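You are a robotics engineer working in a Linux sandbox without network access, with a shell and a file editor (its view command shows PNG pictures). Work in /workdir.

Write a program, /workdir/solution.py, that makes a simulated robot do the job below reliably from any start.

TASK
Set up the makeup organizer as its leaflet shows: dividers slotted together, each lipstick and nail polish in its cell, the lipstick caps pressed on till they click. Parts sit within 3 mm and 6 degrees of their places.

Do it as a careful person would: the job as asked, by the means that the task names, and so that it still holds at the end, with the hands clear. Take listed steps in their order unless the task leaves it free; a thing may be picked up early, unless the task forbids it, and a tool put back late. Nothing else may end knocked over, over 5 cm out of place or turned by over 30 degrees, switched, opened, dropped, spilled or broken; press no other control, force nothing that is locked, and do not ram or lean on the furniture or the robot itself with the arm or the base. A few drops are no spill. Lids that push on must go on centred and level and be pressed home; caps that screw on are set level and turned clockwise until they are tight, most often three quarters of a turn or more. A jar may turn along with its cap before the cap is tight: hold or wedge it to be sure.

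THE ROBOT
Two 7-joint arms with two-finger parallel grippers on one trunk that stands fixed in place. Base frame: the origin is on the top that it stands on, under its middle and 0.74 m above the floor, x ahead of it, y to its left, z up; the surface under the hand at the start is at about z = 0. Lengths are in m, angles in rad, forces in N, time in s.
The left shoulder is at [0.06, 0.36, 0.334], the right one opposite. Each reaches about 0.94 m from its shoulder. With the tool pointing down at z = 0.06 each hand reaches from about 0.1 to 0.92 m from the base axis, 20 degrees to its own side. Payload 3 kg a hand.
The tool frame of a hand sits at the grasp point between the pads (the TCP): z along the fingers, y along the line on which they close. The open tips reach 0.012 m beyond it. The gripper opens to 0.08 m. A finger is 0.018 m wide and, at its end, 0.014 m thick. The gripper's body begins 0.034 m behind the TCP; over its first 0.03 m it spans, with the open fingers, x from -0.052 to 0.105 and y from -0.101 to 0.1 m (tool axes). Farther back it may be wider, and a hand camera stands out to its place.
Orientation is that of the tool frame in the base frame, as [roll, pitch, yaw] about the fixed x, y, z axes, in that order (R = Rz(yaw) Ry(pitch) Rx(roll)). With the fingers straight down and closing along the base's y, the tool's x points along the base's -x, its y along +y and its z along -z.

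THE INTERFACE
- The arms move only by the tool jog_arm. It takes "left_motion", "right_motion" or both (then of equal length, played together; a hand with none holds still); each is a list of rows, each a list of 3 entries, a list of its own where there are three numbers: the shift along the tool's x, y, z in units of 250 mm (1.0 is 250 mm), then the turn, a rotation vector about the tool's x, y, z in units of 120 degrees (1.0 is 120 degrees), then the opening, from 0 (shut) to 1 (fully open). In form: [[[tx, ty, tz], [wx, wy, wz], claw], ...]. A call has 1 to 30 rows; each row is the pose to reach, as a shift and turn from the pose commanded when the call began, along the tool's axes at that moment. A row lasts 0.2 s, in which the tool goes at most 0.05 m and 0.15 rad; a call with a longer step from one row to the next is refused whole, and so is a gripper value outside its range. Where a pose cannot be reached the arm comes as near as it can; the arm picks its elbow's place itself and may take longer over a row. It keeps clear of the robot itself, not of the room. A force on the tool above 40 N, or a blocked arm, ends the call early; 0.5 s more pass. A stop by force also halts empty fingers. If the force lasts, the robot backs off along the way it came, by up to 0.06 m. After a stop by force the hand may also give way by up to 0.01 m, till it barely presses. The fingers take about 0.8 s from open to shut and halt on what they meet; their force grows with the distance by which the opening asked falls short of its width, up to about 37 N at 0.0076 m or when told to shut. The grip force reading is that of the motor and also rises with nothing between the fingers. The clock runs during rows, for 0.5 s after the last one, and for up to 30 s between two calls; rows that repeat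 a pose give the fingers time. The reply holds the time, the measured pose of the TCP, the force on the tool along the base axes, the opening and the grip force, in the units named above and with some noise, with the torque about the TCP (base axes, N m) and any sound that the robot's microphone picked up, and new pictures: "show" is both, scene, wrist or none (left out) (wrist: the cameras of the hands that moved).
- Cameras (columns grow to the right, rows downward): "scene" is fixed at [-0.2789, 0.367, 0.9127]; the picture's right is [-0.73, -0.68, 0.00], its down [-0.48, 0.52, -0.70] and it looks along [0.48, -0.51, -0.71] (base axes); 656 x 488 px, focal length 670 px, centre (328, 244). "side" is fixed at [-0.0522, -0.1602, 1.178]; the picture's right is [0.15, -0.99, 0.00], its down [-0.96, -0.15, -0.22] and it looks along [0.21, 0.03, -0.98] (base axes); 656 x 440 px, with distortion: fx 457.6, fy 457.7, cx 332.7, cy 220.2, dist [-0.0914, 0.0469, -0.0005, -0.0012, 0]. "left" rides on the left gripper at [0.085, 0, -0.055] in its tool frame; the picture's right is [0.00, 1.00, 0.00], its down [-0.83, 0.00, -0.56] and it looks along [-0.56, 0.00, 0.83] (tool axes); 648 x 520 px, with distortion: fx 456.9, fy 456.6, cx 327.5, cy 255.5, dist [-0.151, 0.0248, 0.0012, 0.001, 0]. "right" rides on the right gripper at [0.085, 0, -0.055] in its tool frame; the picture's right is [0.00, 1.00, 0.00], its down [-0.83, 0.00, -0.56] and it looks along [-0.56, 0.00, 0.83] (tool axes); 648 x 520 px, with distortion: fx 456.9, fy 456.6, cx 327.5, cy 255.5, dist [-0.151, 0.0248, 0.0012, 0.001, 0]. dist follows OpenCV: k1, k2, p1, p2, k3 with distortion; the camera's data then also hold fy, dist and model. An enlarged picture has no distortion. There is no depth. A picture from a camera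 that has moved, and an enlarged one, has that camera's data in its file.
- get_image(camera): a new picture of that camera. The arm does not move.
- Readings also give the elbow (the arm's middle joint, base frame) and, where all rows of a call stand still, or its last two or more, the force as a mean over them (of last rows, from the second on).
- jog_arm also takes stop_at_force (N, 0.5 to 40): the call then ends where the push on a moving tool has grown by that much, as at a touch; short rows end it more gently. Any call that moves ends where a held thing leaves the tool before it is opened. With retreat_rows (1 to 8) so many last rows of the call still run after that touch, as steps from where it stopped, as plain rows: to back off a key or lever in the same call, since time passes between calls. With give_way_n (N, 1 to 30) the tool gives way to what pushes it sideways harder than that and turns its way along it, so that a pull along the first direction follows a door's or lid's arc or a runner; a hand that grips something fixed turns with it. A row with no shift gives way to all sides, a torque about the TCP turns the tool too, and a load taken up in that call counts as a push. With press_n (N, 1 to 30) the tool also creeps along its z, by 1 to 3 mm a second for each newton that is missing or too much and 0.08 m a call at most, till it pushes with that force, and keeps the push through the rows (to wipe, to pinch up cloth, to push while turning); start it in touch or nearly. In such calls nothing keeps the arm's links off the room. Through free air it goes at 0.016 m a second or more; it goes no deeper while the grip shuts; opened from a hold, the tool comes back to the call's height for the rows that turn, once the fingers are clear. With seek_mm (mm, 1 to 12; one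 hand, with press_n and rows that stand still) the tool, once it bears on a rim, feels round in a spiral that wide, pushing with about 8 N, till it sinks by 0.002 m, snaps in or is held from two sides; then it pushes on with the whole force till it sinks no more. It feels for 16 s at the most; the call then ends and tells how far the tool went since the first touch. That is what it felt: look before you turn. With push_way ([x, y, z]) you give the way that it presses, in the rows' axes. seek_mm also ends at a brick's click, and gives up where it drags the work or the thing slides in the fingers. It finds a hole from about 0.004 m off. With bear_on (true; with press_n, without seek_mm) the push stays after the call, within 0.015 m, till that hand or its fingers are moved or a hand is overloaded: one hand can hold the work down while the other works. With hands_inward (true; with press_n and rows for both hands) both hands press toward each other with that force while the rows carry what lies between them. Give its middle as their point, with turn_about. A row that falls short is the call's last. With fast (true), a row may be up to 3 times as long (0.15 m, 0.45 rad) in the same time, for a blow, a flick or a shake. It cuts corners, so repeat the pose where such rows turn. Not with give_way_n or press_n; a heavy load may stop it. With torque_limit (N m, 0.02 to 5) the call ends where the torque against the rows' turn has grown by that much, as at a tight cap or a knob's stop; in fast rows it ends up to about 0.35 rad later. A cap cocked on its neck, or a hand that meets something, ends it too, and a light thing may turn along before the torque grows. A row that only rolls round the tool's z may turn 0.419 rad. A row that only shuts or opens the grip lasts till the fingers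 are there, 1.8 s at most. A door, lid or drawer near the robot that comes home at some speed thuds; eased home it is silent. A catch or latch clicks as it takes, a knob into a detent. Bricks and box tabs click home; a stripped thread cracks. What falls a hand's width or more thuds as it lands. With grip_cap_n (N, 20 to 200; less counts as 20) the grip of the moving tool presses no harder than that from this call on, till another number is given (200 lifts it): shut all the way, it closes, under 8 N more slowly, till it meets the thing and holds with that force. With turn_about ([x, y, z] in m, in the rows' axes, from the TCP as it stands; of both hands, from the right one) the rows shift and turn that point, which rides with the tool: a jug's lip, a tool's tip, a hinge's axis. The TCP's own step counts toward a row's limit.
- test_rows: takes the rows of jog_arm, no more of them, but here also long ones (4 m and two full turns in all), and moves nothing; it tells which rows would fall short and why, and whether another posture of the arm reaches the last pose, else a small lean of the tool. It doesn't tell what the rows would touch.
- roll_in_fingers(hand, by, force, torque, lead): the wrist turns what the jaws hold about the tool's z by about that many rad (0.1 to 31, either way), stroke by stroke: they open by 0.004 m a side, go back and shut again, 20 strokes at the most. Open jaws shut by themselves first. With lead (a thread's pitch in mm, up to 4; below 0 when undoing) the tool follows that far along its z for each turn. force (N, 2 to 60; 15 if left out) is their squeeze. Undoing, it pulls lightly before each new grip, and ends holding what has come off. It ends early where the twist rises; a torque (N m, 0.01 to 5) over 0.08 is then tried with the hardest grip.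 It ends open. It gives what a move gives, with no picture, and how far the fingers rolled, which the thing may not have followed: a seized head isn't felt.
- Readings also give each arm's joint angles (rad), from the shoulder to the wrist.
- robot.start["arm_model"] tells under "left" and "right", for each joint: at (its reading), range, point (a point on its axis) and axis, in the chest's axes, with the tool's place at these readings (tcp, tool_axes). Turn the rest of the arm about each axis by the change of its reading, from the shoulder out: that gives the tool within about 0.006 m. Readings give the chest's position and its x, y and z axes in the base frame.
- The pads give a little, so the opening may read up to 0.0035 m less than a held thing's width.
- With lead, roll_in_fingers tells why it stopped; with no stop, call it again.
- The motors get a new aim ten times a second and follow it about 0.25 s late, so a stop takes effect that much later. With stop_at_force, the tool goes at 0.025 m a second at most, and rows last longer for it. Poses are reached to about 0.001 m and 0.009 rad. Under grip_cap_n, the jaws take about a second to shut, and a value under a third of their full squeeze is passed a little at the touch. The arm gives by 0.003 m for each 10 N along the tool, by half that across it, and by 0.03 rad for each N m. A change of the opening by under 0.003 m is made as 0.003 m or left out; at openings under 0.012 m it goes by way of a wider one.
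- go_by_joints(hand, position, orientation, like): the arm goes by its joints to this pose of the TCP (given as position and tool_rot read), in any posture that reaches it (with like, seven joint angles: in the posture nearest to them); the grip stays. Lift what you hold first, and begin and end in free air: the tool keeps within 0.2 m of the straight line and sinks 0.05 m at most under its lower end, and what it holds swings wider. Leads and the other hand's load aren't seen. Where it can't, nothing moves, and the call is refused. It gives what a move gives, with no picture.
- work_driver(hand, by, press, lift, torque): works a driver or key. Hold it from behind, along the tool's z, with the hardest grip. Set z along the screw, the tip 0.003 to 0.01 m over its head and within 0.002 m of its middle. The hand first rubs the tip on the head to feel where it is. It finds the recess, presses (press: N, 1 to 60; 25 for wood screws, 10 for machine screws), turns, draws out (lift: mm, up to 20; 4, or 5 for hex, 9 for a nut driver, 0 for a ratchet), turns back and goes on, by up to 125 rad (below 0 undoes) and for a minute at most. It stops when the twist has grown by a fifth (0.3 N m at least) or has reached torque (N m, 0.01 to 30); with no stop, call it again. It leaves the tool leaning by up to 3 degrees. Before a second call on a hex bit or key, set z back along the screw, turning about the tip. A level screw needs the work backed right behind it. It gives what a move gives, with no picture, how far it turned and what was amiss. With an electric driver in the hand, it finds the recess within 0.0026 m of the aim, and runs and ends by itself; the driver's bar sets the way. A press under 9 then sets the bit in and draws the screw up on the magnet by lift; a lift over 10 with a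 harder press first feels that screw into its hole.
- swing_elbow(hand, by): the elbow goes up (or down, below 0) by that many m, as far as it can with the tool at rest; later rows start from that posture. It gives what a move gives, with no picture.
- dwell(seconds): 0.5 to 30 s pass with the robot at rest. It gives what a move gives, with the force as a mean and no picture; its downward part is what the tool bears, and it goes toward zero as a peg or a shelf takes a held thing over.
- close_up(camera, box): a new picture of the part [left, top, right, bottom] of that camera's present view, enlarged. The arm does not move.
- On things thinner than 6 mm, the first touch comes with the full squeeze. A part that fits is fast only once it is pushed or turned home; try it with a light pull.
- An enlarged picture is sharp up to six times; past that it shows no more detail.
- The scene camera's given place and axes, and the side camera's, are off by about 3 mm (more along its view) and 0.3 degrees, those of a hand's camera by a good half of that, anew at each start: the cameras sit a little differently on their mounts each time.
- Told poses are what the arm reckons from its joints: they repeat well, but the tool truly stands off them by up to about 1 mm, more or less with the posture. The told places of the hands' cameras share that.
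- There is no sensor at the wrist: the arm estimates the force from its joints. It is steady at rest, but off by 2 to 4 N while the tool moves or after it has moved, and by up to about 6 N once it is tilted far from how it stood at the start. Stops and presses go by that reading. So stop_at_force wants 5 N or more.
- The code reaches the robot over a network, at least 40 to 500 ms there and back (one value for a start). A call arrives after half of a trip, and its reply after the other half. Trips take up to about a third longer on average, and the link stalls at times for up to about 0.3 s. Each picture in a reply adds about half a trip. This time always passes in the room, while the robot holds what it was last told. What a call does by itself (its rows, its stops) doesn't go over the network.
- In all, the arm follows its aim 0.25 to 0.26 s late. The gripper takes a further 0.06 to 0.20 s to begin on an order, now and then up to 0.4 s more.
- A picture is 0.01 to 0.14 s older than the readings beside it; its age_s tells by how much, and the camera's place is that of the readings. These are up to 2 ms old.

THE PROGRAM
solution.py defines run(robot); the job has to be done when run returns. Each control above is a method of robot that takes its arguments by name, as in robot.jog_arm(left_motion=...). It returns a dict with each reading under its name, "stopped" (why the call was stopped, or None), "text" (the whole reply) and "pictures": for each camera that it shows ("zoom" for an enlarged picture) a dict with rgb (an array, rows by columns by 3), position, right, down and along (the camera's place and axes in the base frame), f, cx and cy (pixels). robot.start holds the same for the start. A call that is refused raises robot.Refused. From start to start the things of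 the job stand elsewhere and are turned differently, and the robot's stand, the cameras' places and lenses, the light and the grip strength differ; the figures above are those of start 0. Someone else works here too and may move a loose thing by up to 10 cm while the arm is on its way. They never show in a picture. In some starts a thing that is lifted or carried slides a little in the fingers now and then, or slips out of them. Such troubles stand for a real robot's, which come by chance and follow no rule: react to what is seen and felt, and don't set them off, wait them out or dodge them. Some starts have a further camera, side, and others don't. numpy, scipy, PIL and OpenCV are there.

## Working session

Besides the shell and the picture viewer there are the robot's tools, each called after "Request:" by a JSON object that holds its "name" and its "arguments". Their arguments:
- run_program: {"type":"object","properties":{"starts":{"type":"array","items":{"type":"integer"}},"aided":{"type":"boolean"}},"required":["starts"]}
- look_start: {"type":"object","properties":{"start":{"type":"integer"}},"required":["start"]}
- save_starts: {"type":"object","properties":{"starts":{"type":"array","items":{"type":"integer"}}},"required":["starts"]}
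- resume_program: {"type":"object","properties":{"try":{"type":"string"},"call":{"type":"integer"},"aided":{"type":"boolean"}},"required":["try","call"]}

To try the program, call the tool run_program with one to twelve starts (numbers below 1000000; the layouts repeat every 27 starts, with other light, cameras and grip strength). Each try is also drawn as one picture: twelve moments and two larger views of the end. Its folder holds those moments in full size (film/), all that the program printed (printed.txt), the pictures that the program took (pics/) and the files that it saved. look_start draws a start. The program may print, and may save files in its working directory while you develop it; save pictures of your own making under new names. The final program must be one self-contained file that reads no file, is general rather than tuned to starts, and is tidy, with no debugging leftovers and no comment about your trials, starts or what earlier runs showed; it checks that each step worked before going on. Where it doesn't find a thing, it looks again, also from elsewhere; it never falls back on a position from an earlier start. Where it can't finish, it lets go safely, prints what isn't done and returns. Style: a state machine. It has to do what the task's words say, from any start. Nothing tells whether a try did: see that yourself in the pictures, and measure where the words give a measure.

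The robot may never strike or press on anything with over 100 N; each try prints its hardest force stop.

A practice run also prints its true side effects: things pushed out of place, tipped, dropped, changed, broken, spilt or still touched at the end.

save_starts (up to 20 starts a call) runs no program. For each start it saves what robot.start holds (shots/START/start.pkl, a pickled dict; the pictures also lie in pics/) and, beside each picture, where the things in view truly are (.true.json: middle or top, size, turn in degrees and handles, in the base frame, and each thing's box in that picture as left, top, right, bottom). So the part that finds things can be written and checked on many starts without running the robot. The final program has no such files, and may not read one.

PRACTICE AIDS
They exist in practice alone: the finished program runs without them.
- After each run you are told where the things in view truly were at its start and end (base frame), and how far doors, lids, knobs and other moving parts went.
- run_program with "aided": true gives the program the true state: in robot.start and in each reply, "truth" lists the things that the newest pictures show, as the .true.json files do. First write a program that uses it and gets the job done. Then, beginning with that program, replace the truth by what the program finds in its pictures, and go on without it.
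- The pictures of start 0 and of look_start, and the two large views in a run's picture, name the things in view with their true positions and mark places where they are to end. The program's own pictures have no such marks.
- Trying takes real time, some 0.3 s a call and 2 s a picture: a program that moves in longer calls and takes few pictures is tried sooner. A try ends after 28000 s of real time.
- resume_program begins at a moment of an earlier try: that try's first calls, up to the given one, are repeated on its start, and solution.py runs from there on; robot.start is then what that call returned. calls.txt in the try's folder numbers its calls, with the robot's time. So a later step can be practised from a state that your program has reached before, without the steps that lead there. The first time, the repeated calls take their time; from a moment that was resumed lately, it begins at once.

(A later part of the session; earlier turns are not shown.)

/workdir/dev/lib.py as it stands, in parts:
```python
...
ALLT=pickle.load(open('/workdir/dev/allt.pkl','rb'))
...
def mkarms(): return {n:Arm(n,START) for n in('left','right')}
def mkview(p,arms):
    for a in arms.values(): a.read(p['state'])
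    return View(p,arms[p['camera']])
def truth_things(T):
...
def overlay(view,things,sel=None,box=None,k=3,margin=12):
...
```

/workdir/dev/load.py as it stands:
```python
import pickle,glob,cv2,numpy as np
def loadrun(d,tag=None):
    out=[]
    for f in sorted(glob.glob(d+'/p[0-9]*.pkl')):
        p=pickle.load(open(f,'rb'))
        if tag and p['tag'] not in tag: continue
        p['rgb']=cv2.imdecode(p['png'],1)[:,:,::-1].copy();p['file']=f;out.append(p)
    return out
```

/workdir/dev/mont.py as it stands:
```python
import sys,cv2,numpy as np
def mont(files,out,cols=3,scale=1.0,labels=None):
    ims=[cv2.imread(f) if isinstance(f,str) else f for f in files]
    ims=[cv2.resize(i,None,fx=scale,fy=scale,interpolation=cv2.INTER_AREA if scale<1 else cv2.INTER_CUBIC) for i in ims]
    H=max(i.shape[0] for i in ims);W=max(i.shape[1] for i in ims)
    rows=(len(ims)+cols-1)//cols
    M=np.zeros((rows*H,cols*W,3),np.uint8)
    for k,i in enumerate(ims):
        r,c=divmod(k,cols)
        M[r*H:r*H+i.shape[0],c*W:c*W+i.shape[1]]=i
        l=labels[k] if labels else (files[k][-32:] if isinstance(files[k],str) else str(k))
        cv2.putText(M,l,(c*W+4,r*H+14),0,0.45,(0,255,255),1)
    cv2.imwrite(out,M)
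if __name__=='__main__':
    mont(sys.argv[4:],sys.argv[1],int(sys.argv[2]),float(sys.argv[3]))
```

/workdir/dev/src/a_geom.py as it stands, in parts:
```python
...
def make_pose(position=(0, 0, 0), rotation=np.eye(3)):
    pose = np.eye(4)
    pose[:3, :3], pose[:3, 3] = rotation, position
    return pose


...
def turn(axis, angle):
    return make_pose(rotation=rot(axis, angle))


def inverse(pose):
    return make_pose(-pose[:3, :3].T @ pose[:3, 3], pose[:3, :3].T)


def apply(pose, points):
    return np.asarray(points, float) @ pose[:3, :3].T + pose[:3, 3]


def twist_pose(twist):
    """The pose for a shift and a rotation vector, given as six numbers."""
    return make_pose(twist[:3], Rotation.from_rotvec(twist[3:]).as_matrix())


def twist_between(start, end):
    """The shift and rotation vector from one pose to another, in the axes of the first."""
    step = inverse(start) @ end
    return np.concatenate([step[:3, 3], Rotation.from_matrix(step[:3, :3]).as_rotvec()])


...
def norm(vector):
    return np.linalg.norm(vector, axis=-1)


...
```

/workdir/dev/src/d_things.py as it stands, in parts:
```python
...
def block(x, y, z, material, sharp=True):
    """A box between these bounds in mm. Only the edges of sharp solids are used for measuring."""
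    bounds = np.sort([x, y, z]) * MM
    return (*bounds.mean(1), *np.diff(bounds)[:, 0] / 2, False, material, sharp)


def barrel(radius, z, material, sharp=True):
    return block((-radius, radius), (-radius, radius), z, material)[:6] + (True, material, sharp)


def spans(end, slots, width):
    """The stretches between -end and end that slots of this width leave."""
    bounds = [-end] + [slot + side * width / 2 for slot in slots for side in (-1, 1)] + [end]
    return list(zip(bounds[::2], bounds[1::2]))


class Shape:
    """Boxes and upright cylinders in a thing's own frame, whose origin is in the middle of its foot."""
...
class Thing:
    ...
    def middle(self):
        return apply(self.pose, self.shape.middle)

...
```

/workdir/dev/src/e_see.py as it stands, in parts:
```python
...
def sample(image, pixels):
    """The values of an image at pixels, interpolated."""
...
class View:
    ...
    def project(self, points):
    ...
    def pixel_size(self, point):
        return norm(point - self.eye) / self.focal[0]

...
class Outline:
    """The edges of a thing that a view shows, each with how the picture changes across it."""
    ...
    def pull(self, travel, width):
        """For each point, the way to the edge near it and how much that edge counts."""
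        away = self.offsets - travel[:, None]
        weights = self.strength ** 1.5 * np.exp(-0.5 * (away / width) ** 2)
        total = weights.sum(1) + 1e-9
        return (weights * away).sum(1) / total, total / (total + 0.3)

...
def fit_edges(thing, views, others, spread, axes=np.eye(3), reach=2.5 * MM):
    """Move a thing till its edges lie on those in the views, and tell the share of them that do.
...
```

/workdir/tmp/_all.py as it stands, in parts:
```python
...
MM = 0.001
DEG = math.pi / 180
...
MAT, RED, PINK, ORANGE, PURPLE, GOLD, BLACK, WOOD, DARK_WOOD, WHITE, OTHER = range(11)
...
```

View /workdir/tmp/m.png

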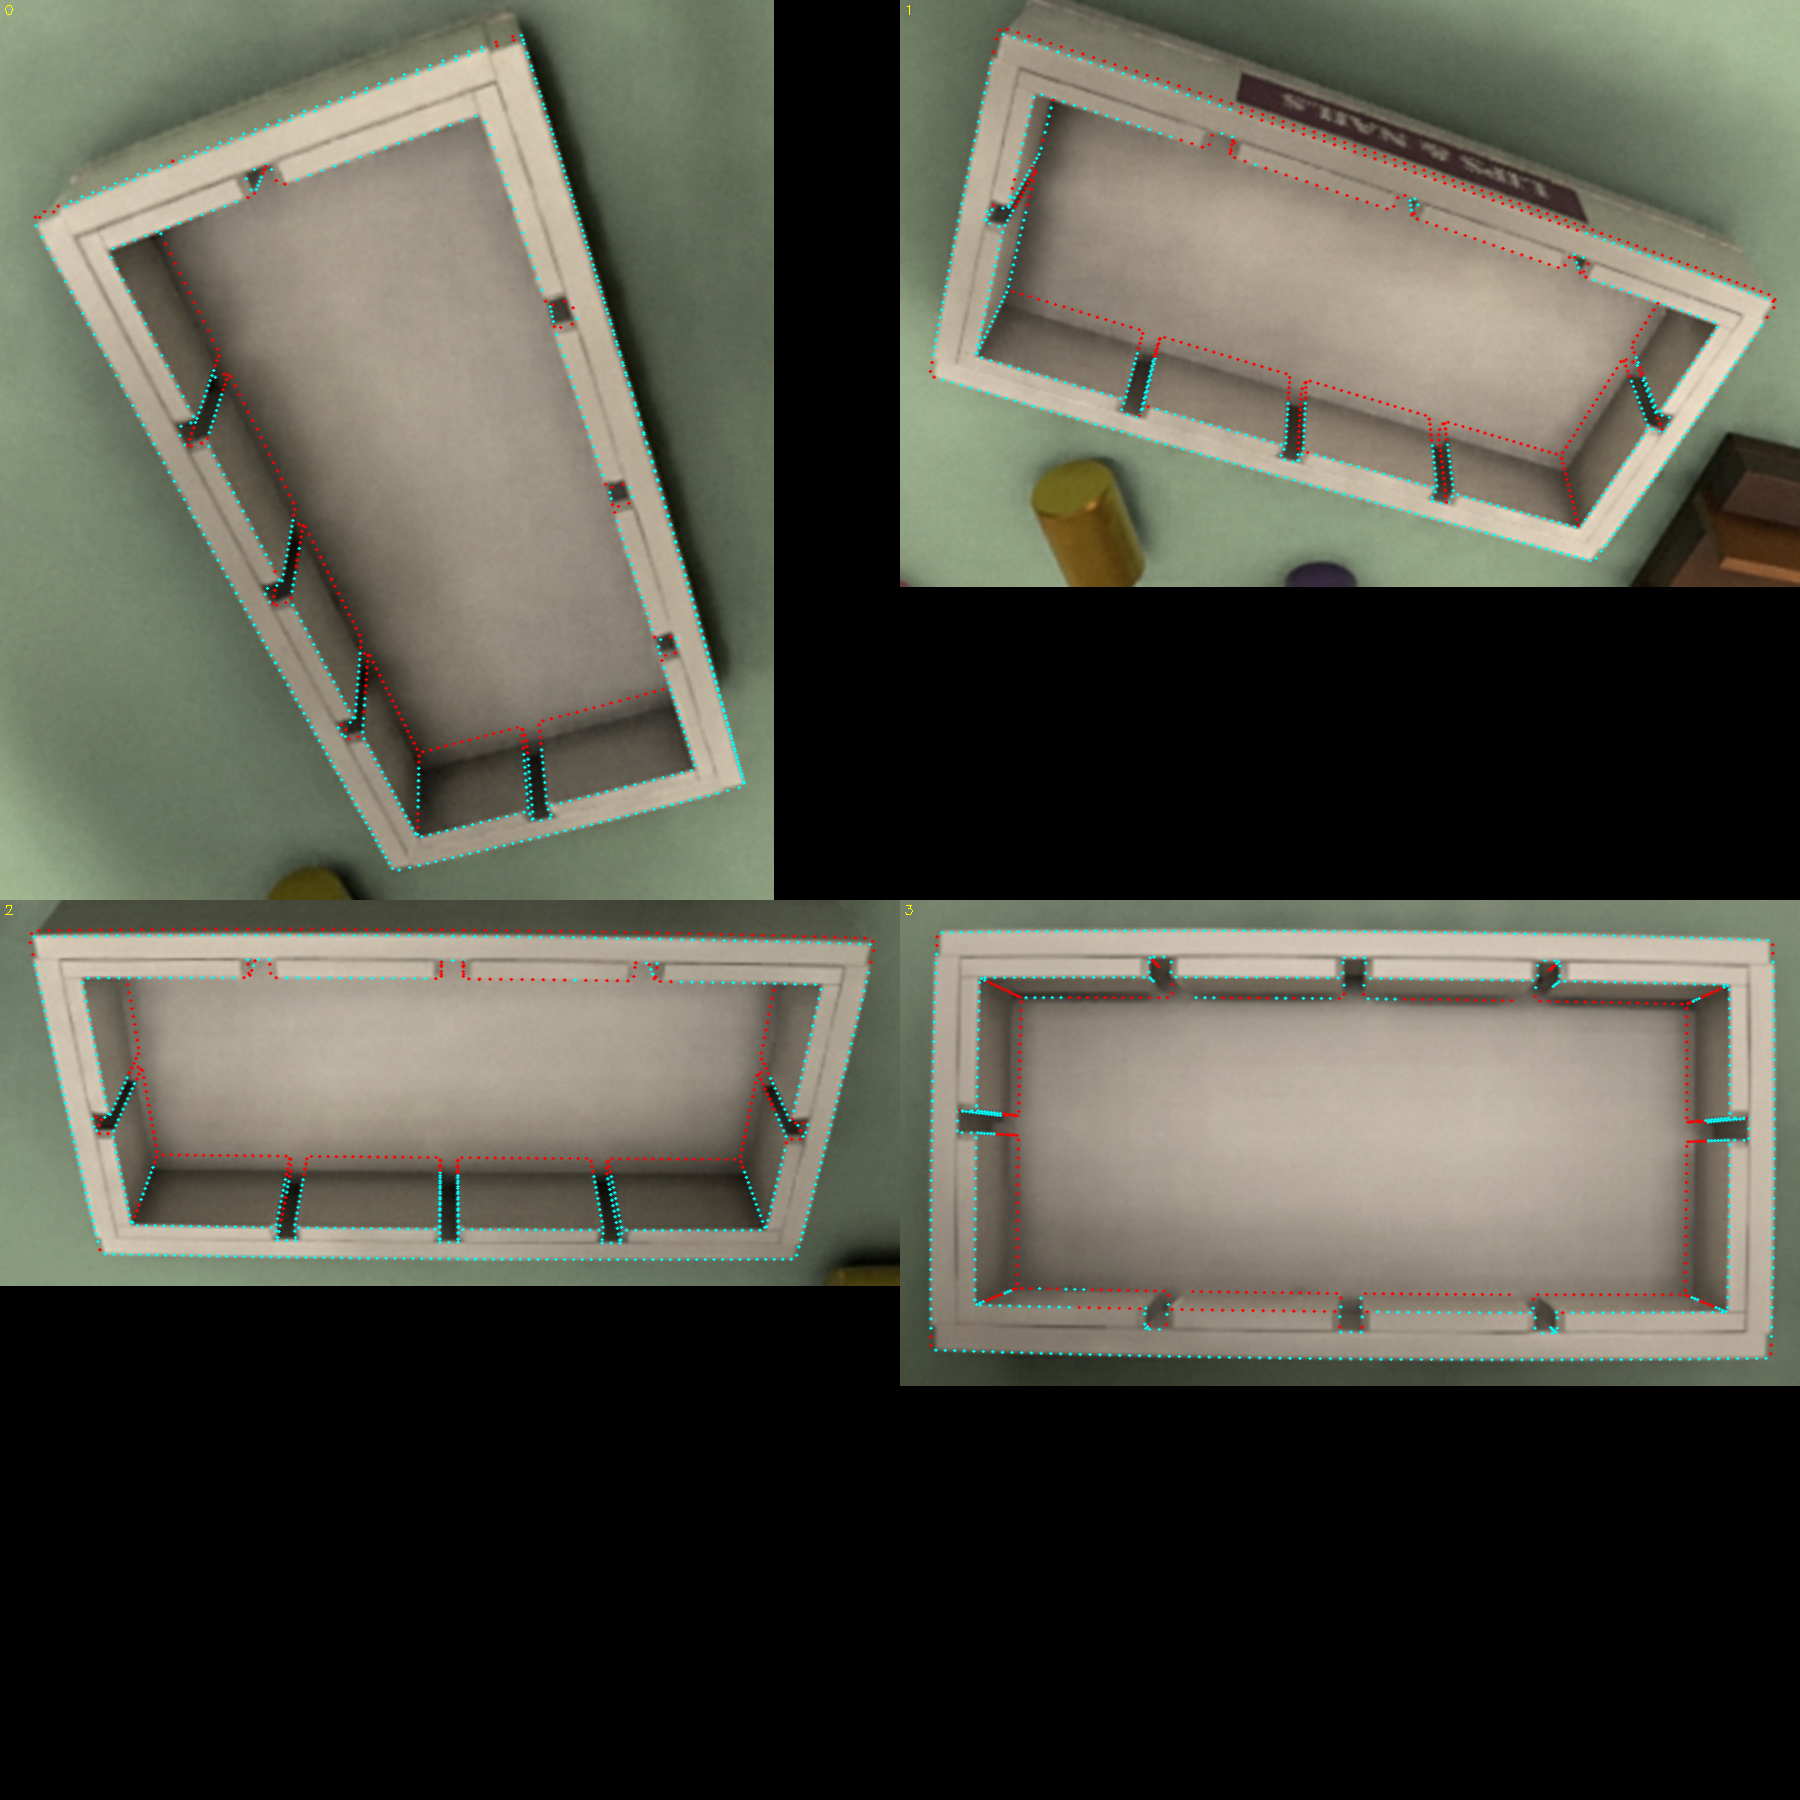

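```bash
cd /workdir/dev; cat > t6.py <<'E'
import pickle,numpy as np
from mont import mont
ims=[]
for n in 'tray_side_z1 tray_side_z2 tray_top_z1 tray_top_z2 rack_side_z things_z'.split():
    p=pickle.load(open('../runs/003_start0/%s.pkl'%n,'rb'))
    if 'pictures' in p: p=list(p['pictures'].values())[0]
    im=p['rgb'][:,:,::-1].astype(float); ims.append(np.clip(im*220/np.percentile(im,99),0,255).astype(np.uint8))
print(p.keys())
mont(ims,'../tmp/m.png',3,1.0)
E
python3 t6.py
```

```text
dict_keys(['position', 'right', 'down', 'along', 'f', 'cx', 'cy', 'age_s', 'rgb', 'tool', 'truth'])
```

View /workdir/tmp/m.png

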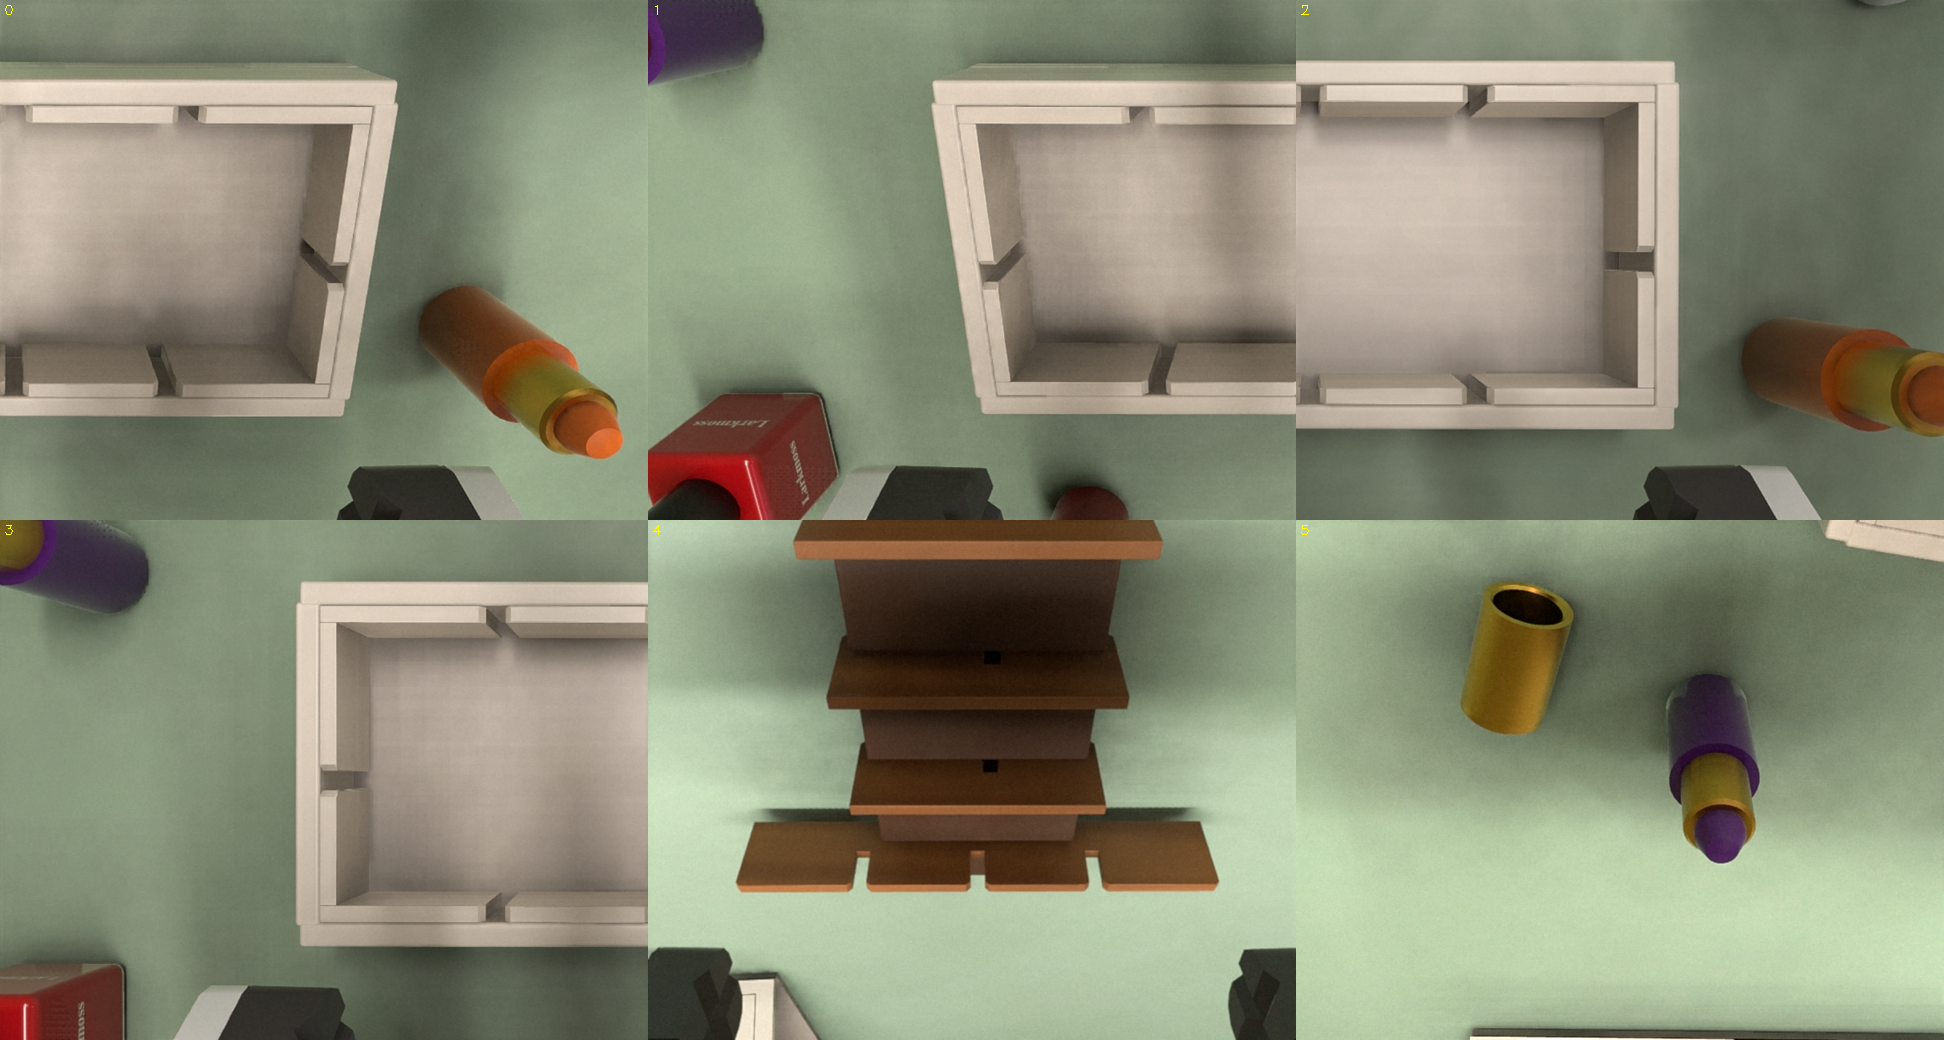

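```bash
cd /workdir/dev; cat > dims.py <<'E'
from lib import *
def measure(o,width=1.2):
    t=np.zeros(len(o.points))
    for w in (2,1.5,width,width,width,width):
        way,wt=o.pull(t,w); t=t+way
    return t,wt
def norm_coords(shape,pts):
    u=(pts[:,None]-shape.centres)/shape.halves
    box=np.sort(abs(u),-1); e_box=abs(box[...,2]-1)+abs(box[...,1]-1)
    e_r=abs(norm(u[...,:2])-1)+np.maximum(abs(u[...,2])-1,0)
    e=np.where(shape.round,e_r,e_box)+~shape.sharp*10; k=e.argmin(1)
    return k,u[np.arange(len(k)),k]
def bundle(build,dims,sig,obs,arms_all,free_mount=True,view_sig=(0.3*MM,0.05*DEG),thing_sig=(5*MM,5*MM,0.5*MM,0.1*DEG,0.1*DEG,3*DEG),iters=4,reach=3,verbose=True):
    """obs: list of (thing, view, others)"""
    names=list(dims); d0=np.array([dims[n] for n in names],float); d=d0.copy()
    things=list({id(o[0]):o[0] for o in obs}.values()); arms=list({id(o[1].arm):o[1].arm for o in obs}.values()) if free_mount else []
    views=list({id(o[1]):o[1] for o in obs}.values())
    base={'t':[t.pose for t in things],'a':[a.mount_error for a in arms],'v':[v.told for v in views]}
    nd=len(d); x=np.zeros(6*(len(things)+len(arms)+len(views)))
    prior=np.concatenate([[sig.get(n,2.0) for n in names],np.tile(thing_sig,len(things)),np.tile([1.5*MM,1.5*MM,2.5*MM,.2*DEG,.2*DEG,.2*DEG],len(arms)),np.tile(np.repeat(view_sig,3),len(views))])
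    def setx(x):
        X_=x.reshape(-1,6);k=0
        for t,b in zip(things,base['t']):
            f=make_pose(apply(b,t.shape.middle)); t.pose=f@twist_pose(X_[k])@inverse(f)@b;k+=1
        for a,b in zip(arms,base['a']): a.mount_error=b@twist_pose(X_[k]);k+=1
        for v,b in zip(views,base['v']): v.told=b@twist_pose(X_[k]);k+=1
    for it in range(iters):
        for t in things: t.shape=Shape(build(t,**dict(zip(names,d))))
        setx(x); H=np.diag(prior**-2.); g=-np.concatenate([d-d0,x])/prior**2; R=[]
        for t,v,oth in obs:
            o=Outline(t,v,oth,reach)
            if len(o.points)<6: continue
            m,wt=measure(o); k,u=norm_coords(t.shape,o.points); J=np.zeros((len(m),len(prior)))
            def res(pts): return ((v.project(apply(t.pose,pts))-o.pixels)*o.normals).sum(1)
            for i in range(nd):
                dd=d.copy();dd[i]+=0.01; tb=np.array(build(t,**dict(zip(names,dd))),float)
                J[:,i]=res(tb[k,:3]+u*tb[k,3:6])/0.01
            blocks=[things.index(t),len(things)+len(arms)+views.index(v)]+([len(things)+arms.index(v.arm)] if arms else [])
            for b in blocks:
                for i in range(6):
                    xx=x.copy();xx[6*b+i]+=1e-6;setx(xx);J[:,nd+6*b+i]=res(o.points)/1e-6
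            setx(x)
            w=wt/(1+(m/(1.5 if it<iters-2 else 0.6))**2); H+=(J.T*w)@J; g+=(J.T*w)@m; R.append((m,wt))
        st=np.linalg.solve(H,g); d+=st[:nd]; x+=st[nd:]
        m=np.concatenate([r[0] for r in R]);wt=np.concatenate([r[1] for r in R])
        if verbose: print(it,'median px %.3f'%np.median(abs(m[wt>.5])),'good %.2f'%np.mean((wt>.5)&(abs(m)<.75)))
    for t in things: t.shape=Shape(build(t,**dict(zip(names,d))))
    setx(x); sd=np.sqrt(np.diag(np.linalg.inv(H)))
    print({n:'%.2f±%.2f'%(a,b) for n,a,b in zip(names,d,sd)})
    return dict(zip(names,d)),x.reshape(-1,6)*[1e3,1e3,1e3,57.3,57.3,57.3]
E
cat > t8.py <<'E'
from dims import *
def build(t,L,Ll,W,H,iL,iW,cL,cW,fl,sw,pitch,off,lz0,lz1,lw,Hl):
    solids=[block((-iL,iL),(-iW,iW),(0,fl),WHITE,False),block((-lw,lw),(-W-0.1,-W+1),(lz0,lz1),OTHER)]
    for s in (-1,1):
        solids+=[block((-Ll,Ll),(s*iW,s*W),(0,H),WHITE),block((s*iL,s*L),(-iW,iW),(0,H),WHITE)]
        solids+=[block(x,(s*cW,s*iW),(fl,Hl),WHITE) for x in spans(iL,(-pitch,0,pitch),sw)]
        solids+=[block((s*cL,s*iL),y,(fl,Hl),WHITE) for y in spans(cW,(-off,),sw)]
    return solids
D=dict(L=87.8,Ll=86.8,W=43.8,H=33,iL=82.3,iW=38.3,cL=78.2,cW=34.1,fl=9,sw=4.6,pitch=40,off=4,lz0=8,lz1=24,lw=38,Hl=33)
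obs=[];S={}
for st in (1,8,17):
    arms=mkarms(); ps=loadrun('../runs/006_start%d'%st,['tray']); things=truth_things(ALLT[st]); tray=things[0]; tray.shape=Shape(build(tray,**D))
    vs=[mkview(p,arms) for p in ps]; p0=tray.pose; best=[]
    for flip in (0,1):
        tray.pose=p0@turn(Z,flip*math.pi); best.append((fit_edges(tray,vs,things[1:],[8*MM,8*MM,.5*MM,.1*DEG,.1*DEG,3*DEG],reach=7*MM),flip,tray.pose))
    print(st,[b[:2] for b in best]); tray.pose=max(best)[2]
    obs+=[(tray,v,things[1:]) for v in vs]; S[st]=(arms,things,vs,p0)
D,x=bundle(build,D,dict(H=0.05,lw=5,lz0=4,lz1=4),obs,None,iters=9,reach=5)
print(x[:9]); print('view rms',x[9:].std(0))
for st in S: print(st,twist_between(S[st][3],S[st][1][0].pose)*[1e3,1e3,1e3,57.3,57.3,57.3])
pickle.dump({st:({n:a.mount_error for n,a in S[st][0].items()},S[st][1][0].pose) for st in S},open('cal.pkl','wb'))
arms,things,vs,_=S[8]
mont([overlay(vs[i],things,things[:1],k=900) for i in(1,3,4,6)],'../tmp/m.png',2,1)
E
python3 t8.py
```

```text
1 [(np.float32(0.42771998), 0), (np.float32(0.38205355), 1)]
8 [(np.float32(0.47474012), 0), (np.float32(0.43964037), 1)]
17 [(np.float32(0.37954774), 0), (np.float32(0.3681089), 1)]
0 median px 1.395 good 0.27
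1 median px 0.615 good 0.53
2 median px 0.404 good 0.63
3 median px 0.355 good 0.64
4 median px 0.342 good 0.64
5 median px 0.322 good 0.67
6 median px 0.312 good 0.67
7 median px 0.293 good 0.72
8 median px 0.224 good 0.75
{'L': '92.23±0.22', 'Ll': '91.20±0.22', 'W': '46.07±0.11', 'H': '32.67±0.05', 'iL': '81.98±0.19', 'iW': '39.96±0.10', 'cL': '81.97±0.19', 'cW': '35.74±0.08', 'fl': '8.75±0.06', 'sw': '4.83±0.04', 'pitch': '41.97±0.10', 'off': '4.14±0.07', 'lz0': '10.18±0.15', 'lz1': '27.19±0.14', 'lw': '42.03±0.13', 'Hl': '32.59±0.05'}
[[  0.432  -0.592  -0.273   0.007  -0.104   0.185]
 [ -0.216   0.211   0.163  -0.072  -0.119   0.086]
 [  0.121  -0.227  -1.255   0.077   0.331   0.025]
 [  0.436  -0.353  -9.985  -0.008   0.051  -0.076]
 [  1.354  -1.533 -10.175  -0.302   0.124   0.189]
 [ -0.722  -0.018 -12.453   0.157   0.102  -0.059]
 [  0.48   -0.279  -8.827  -0.216   0.067   0.016]
 [ -0.497  -0.75  -13.139   0.005  -0.067  -0.123]
 [ -0.311  -2.211 -11.449  -0.112   0.027   0.153]]
view rms [0.448 0.4   0.484 0.032 0.055 0.022]
1 [-0.001  1.712 -2.431  0.062 -0.035 -0.056]
8 [ 1.48   0.768 -0.018  0.15  -0.021 -0.36 ]
17 [ 0.382  0.939  0.68  -0.107 -0.039 -0.573]
```

View /workdir/tmp/m.png

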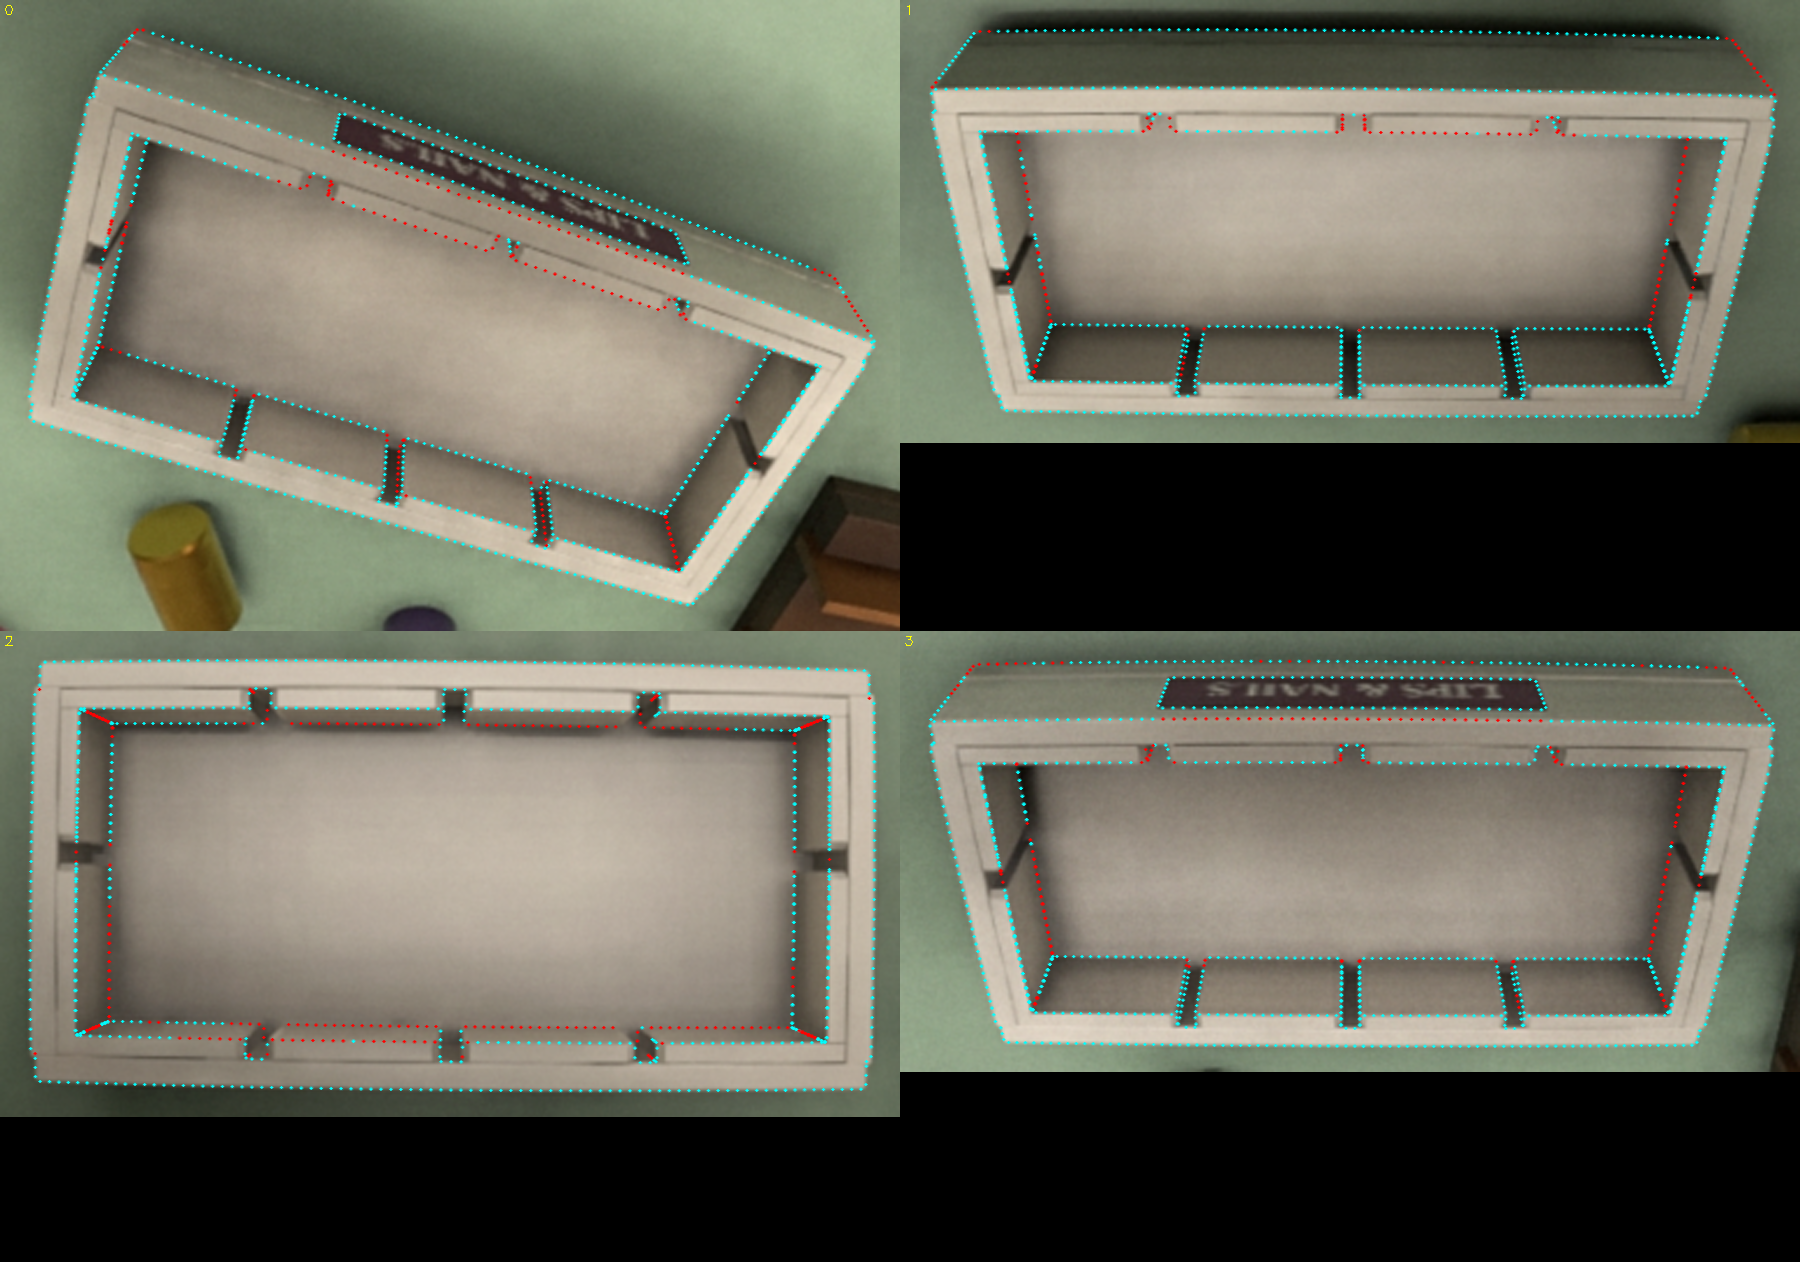

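```bash
cd /workdir/dev; sed -i 's/dict(H=0.05,lw=5,lz0=4,lz1=4)/dict(pitch=0.001,H=2,iL=0.02,lw=5,lz0=4,lz1=4)/; s/fl=9,/fl=8,/; s/lz0=8,lz1=24,lw=38/lz0=10,lz1=26,lw=40/; s/iters=9,reach=5/iters=12,reach=5,verbose=False/' t8.py; python3 t8.py
cat > t9.py <<'E'
from dims import *
CAL=pickle.load(open('cal.pkl','rb'))
def build(t,**d):
    c=t.colour
    if t.kind==LIPSTICK: return [barrel(d['rb'],(0,d['hb']),c),barrel(d['rs'],(d['hb'],d['hs']),GOLD),barrel(5.5,(d['hs'],64),c,False)]
    if t.kind==POLISH: return [block((-d['w'],d['w']),(-d['w'],d['w']),(0,d['hb']),c),barrel(d['rc'],(d['hb'],d['hc']),BLACK)]
    if t.kind==CAP: return [barrel(d['r'],(17-d['h']/2,17+d['h']/2),GOLD)]
O={LIPSTICK:[],POLISH:[],CAP:[]}
for st in (1,8,17):
    arms=mkarms()
    for n in arms: arms[n].mount_error=CAL[st][0][n]
    ps=[p for p in loadrun('../runs/006_start%d'%st,['tray','thing','rack','survey']) if st!=17 or p['n']<80]; things=truth_things(ALLT[st]); things[0].pose=CAL[st][1]
    vs=[mkview(p,arms) for p in ps]
    for t in things:
        if t.kind in O:
            oth=[o for o in things if o is not t]
            mine=[v for v in vs if sample(v.usable,v.project(t.middle[None]))[0]>.9 and v.pixel_size(t.middle)<0.8*MM]
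            if len(mine)<2: continue
            p0=t.pose; s=fit_edges(t,mine,oth,[2*MM,2*MM,.2*MM,.1*DEG,.1*DEG,2*DEG]); 
            O[t.kind]+=[(t,v,oth) for v in mine]
for k,D in ((LIPSTICK,dict(rb=12,hb=36,rs=9,hs=54)),(POLISH,dict(w=16,hb=42,rc=8,hc=72)),(CAP,dict(r=12,h=34))):
    print(k,len(O[k])); D,x=bundle(build,D,{'hb':5,'hs':5,'hc':3},O[k],None,free_mount=False,iters=9,reach=7,verbose=False,view_sig=(.4*MM,.03*DEG),thing_sig=(3*MM,3*MM,0.2*MM,0.1*DEG,0.1*DEG,3*DEG))
ims=[]
for k in O:
    L=sorted(O[k],key=lambda o:o[1].pixel_size(o[0].middle))
    ims+=[overlay(v,[t]+oth,[t],k=360) for t,v,oth in L[:15:3]]
mont(ims,'../tmp/m.png',5,1)
E
python3 t9.py
```

```text
1 [(np.float32(0.4169065), 0), (np.float32(0.37073), 1)]
8 [(np.float32(0.46368644), 0), (np.float32(0.43288267), 1)]
17 [(np.float32(0.3786006), 0), (np.float32(0.3587313), 1)]
{'L': '88.01±0.04', 'Ll': '86.97±0.05', 'W': '43.98±0.02', 'H': '30.00±0.08', 'iL': '82.30±0.02', 'iW': '38.32±0.03', 'cL': '78.20±0.04', 'cW': '34.08±0.02', 'fl': '7.27±0.08', 'sw': '4.63±0.03', 'pitch': '40.00±0.00', 'off': '4.03±0.02', 'lz0': '8.75±0.15', 'lz1': '24.98±0.14', 'lw': '40.07±0.08', 'Hl': '30.01±0.07'}
[[ 0.346 -0.721  0.983 -0.011 -0.128  0.195]
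 [-0.343  0.196  1.424 -0.079 -0.147  0.093]
 [ 0.088 -0.3    0.16   0.002  0.314  0.062]
 [ 0.404 -0.853  2.525 -0.015  0.053 -0.074]
 [ 1.436 -2.261  2.327 -0.339  0.099  0.188]
 [-0.634 -0.625 -0.05   0.138  0.092 -0.065]
 [ 0.441 -0.83   3.398 -0.231  0.068  0.013]
 [-0.462 -1.188 -0.723 -0.001 -0.064 -0.132]
 [-0.286 -2.637  0.865 -0.119  0.019  0.142]]
view rms [0.452 0.38  0.311 0.03  0.053 0.021]
1 [-0.068  1.557 -1.173  0.088 -0.043 -0.053]
8 [ 1.481  0.665  1.339  0.169 -0.015 -0.357]
17 [ 0.353  0.986  2.02  -0.059 -0.053 -0.559]
lipstick 81
{'rb': '11.61±0.01', 'hb': '35.20±0.05', 'rs': '8.78±0.01', 'hs': '54.12±0.07'}
nail polish 48
{'w': '15.00±0.01', 'hb': '38.26±0.07', 'rc': '8.56±0.01', 'hc': '70.54±0.07'}
lipstick cap 51
{'r': '11.70±0.01', 'h': '33.78±0.03'}
```

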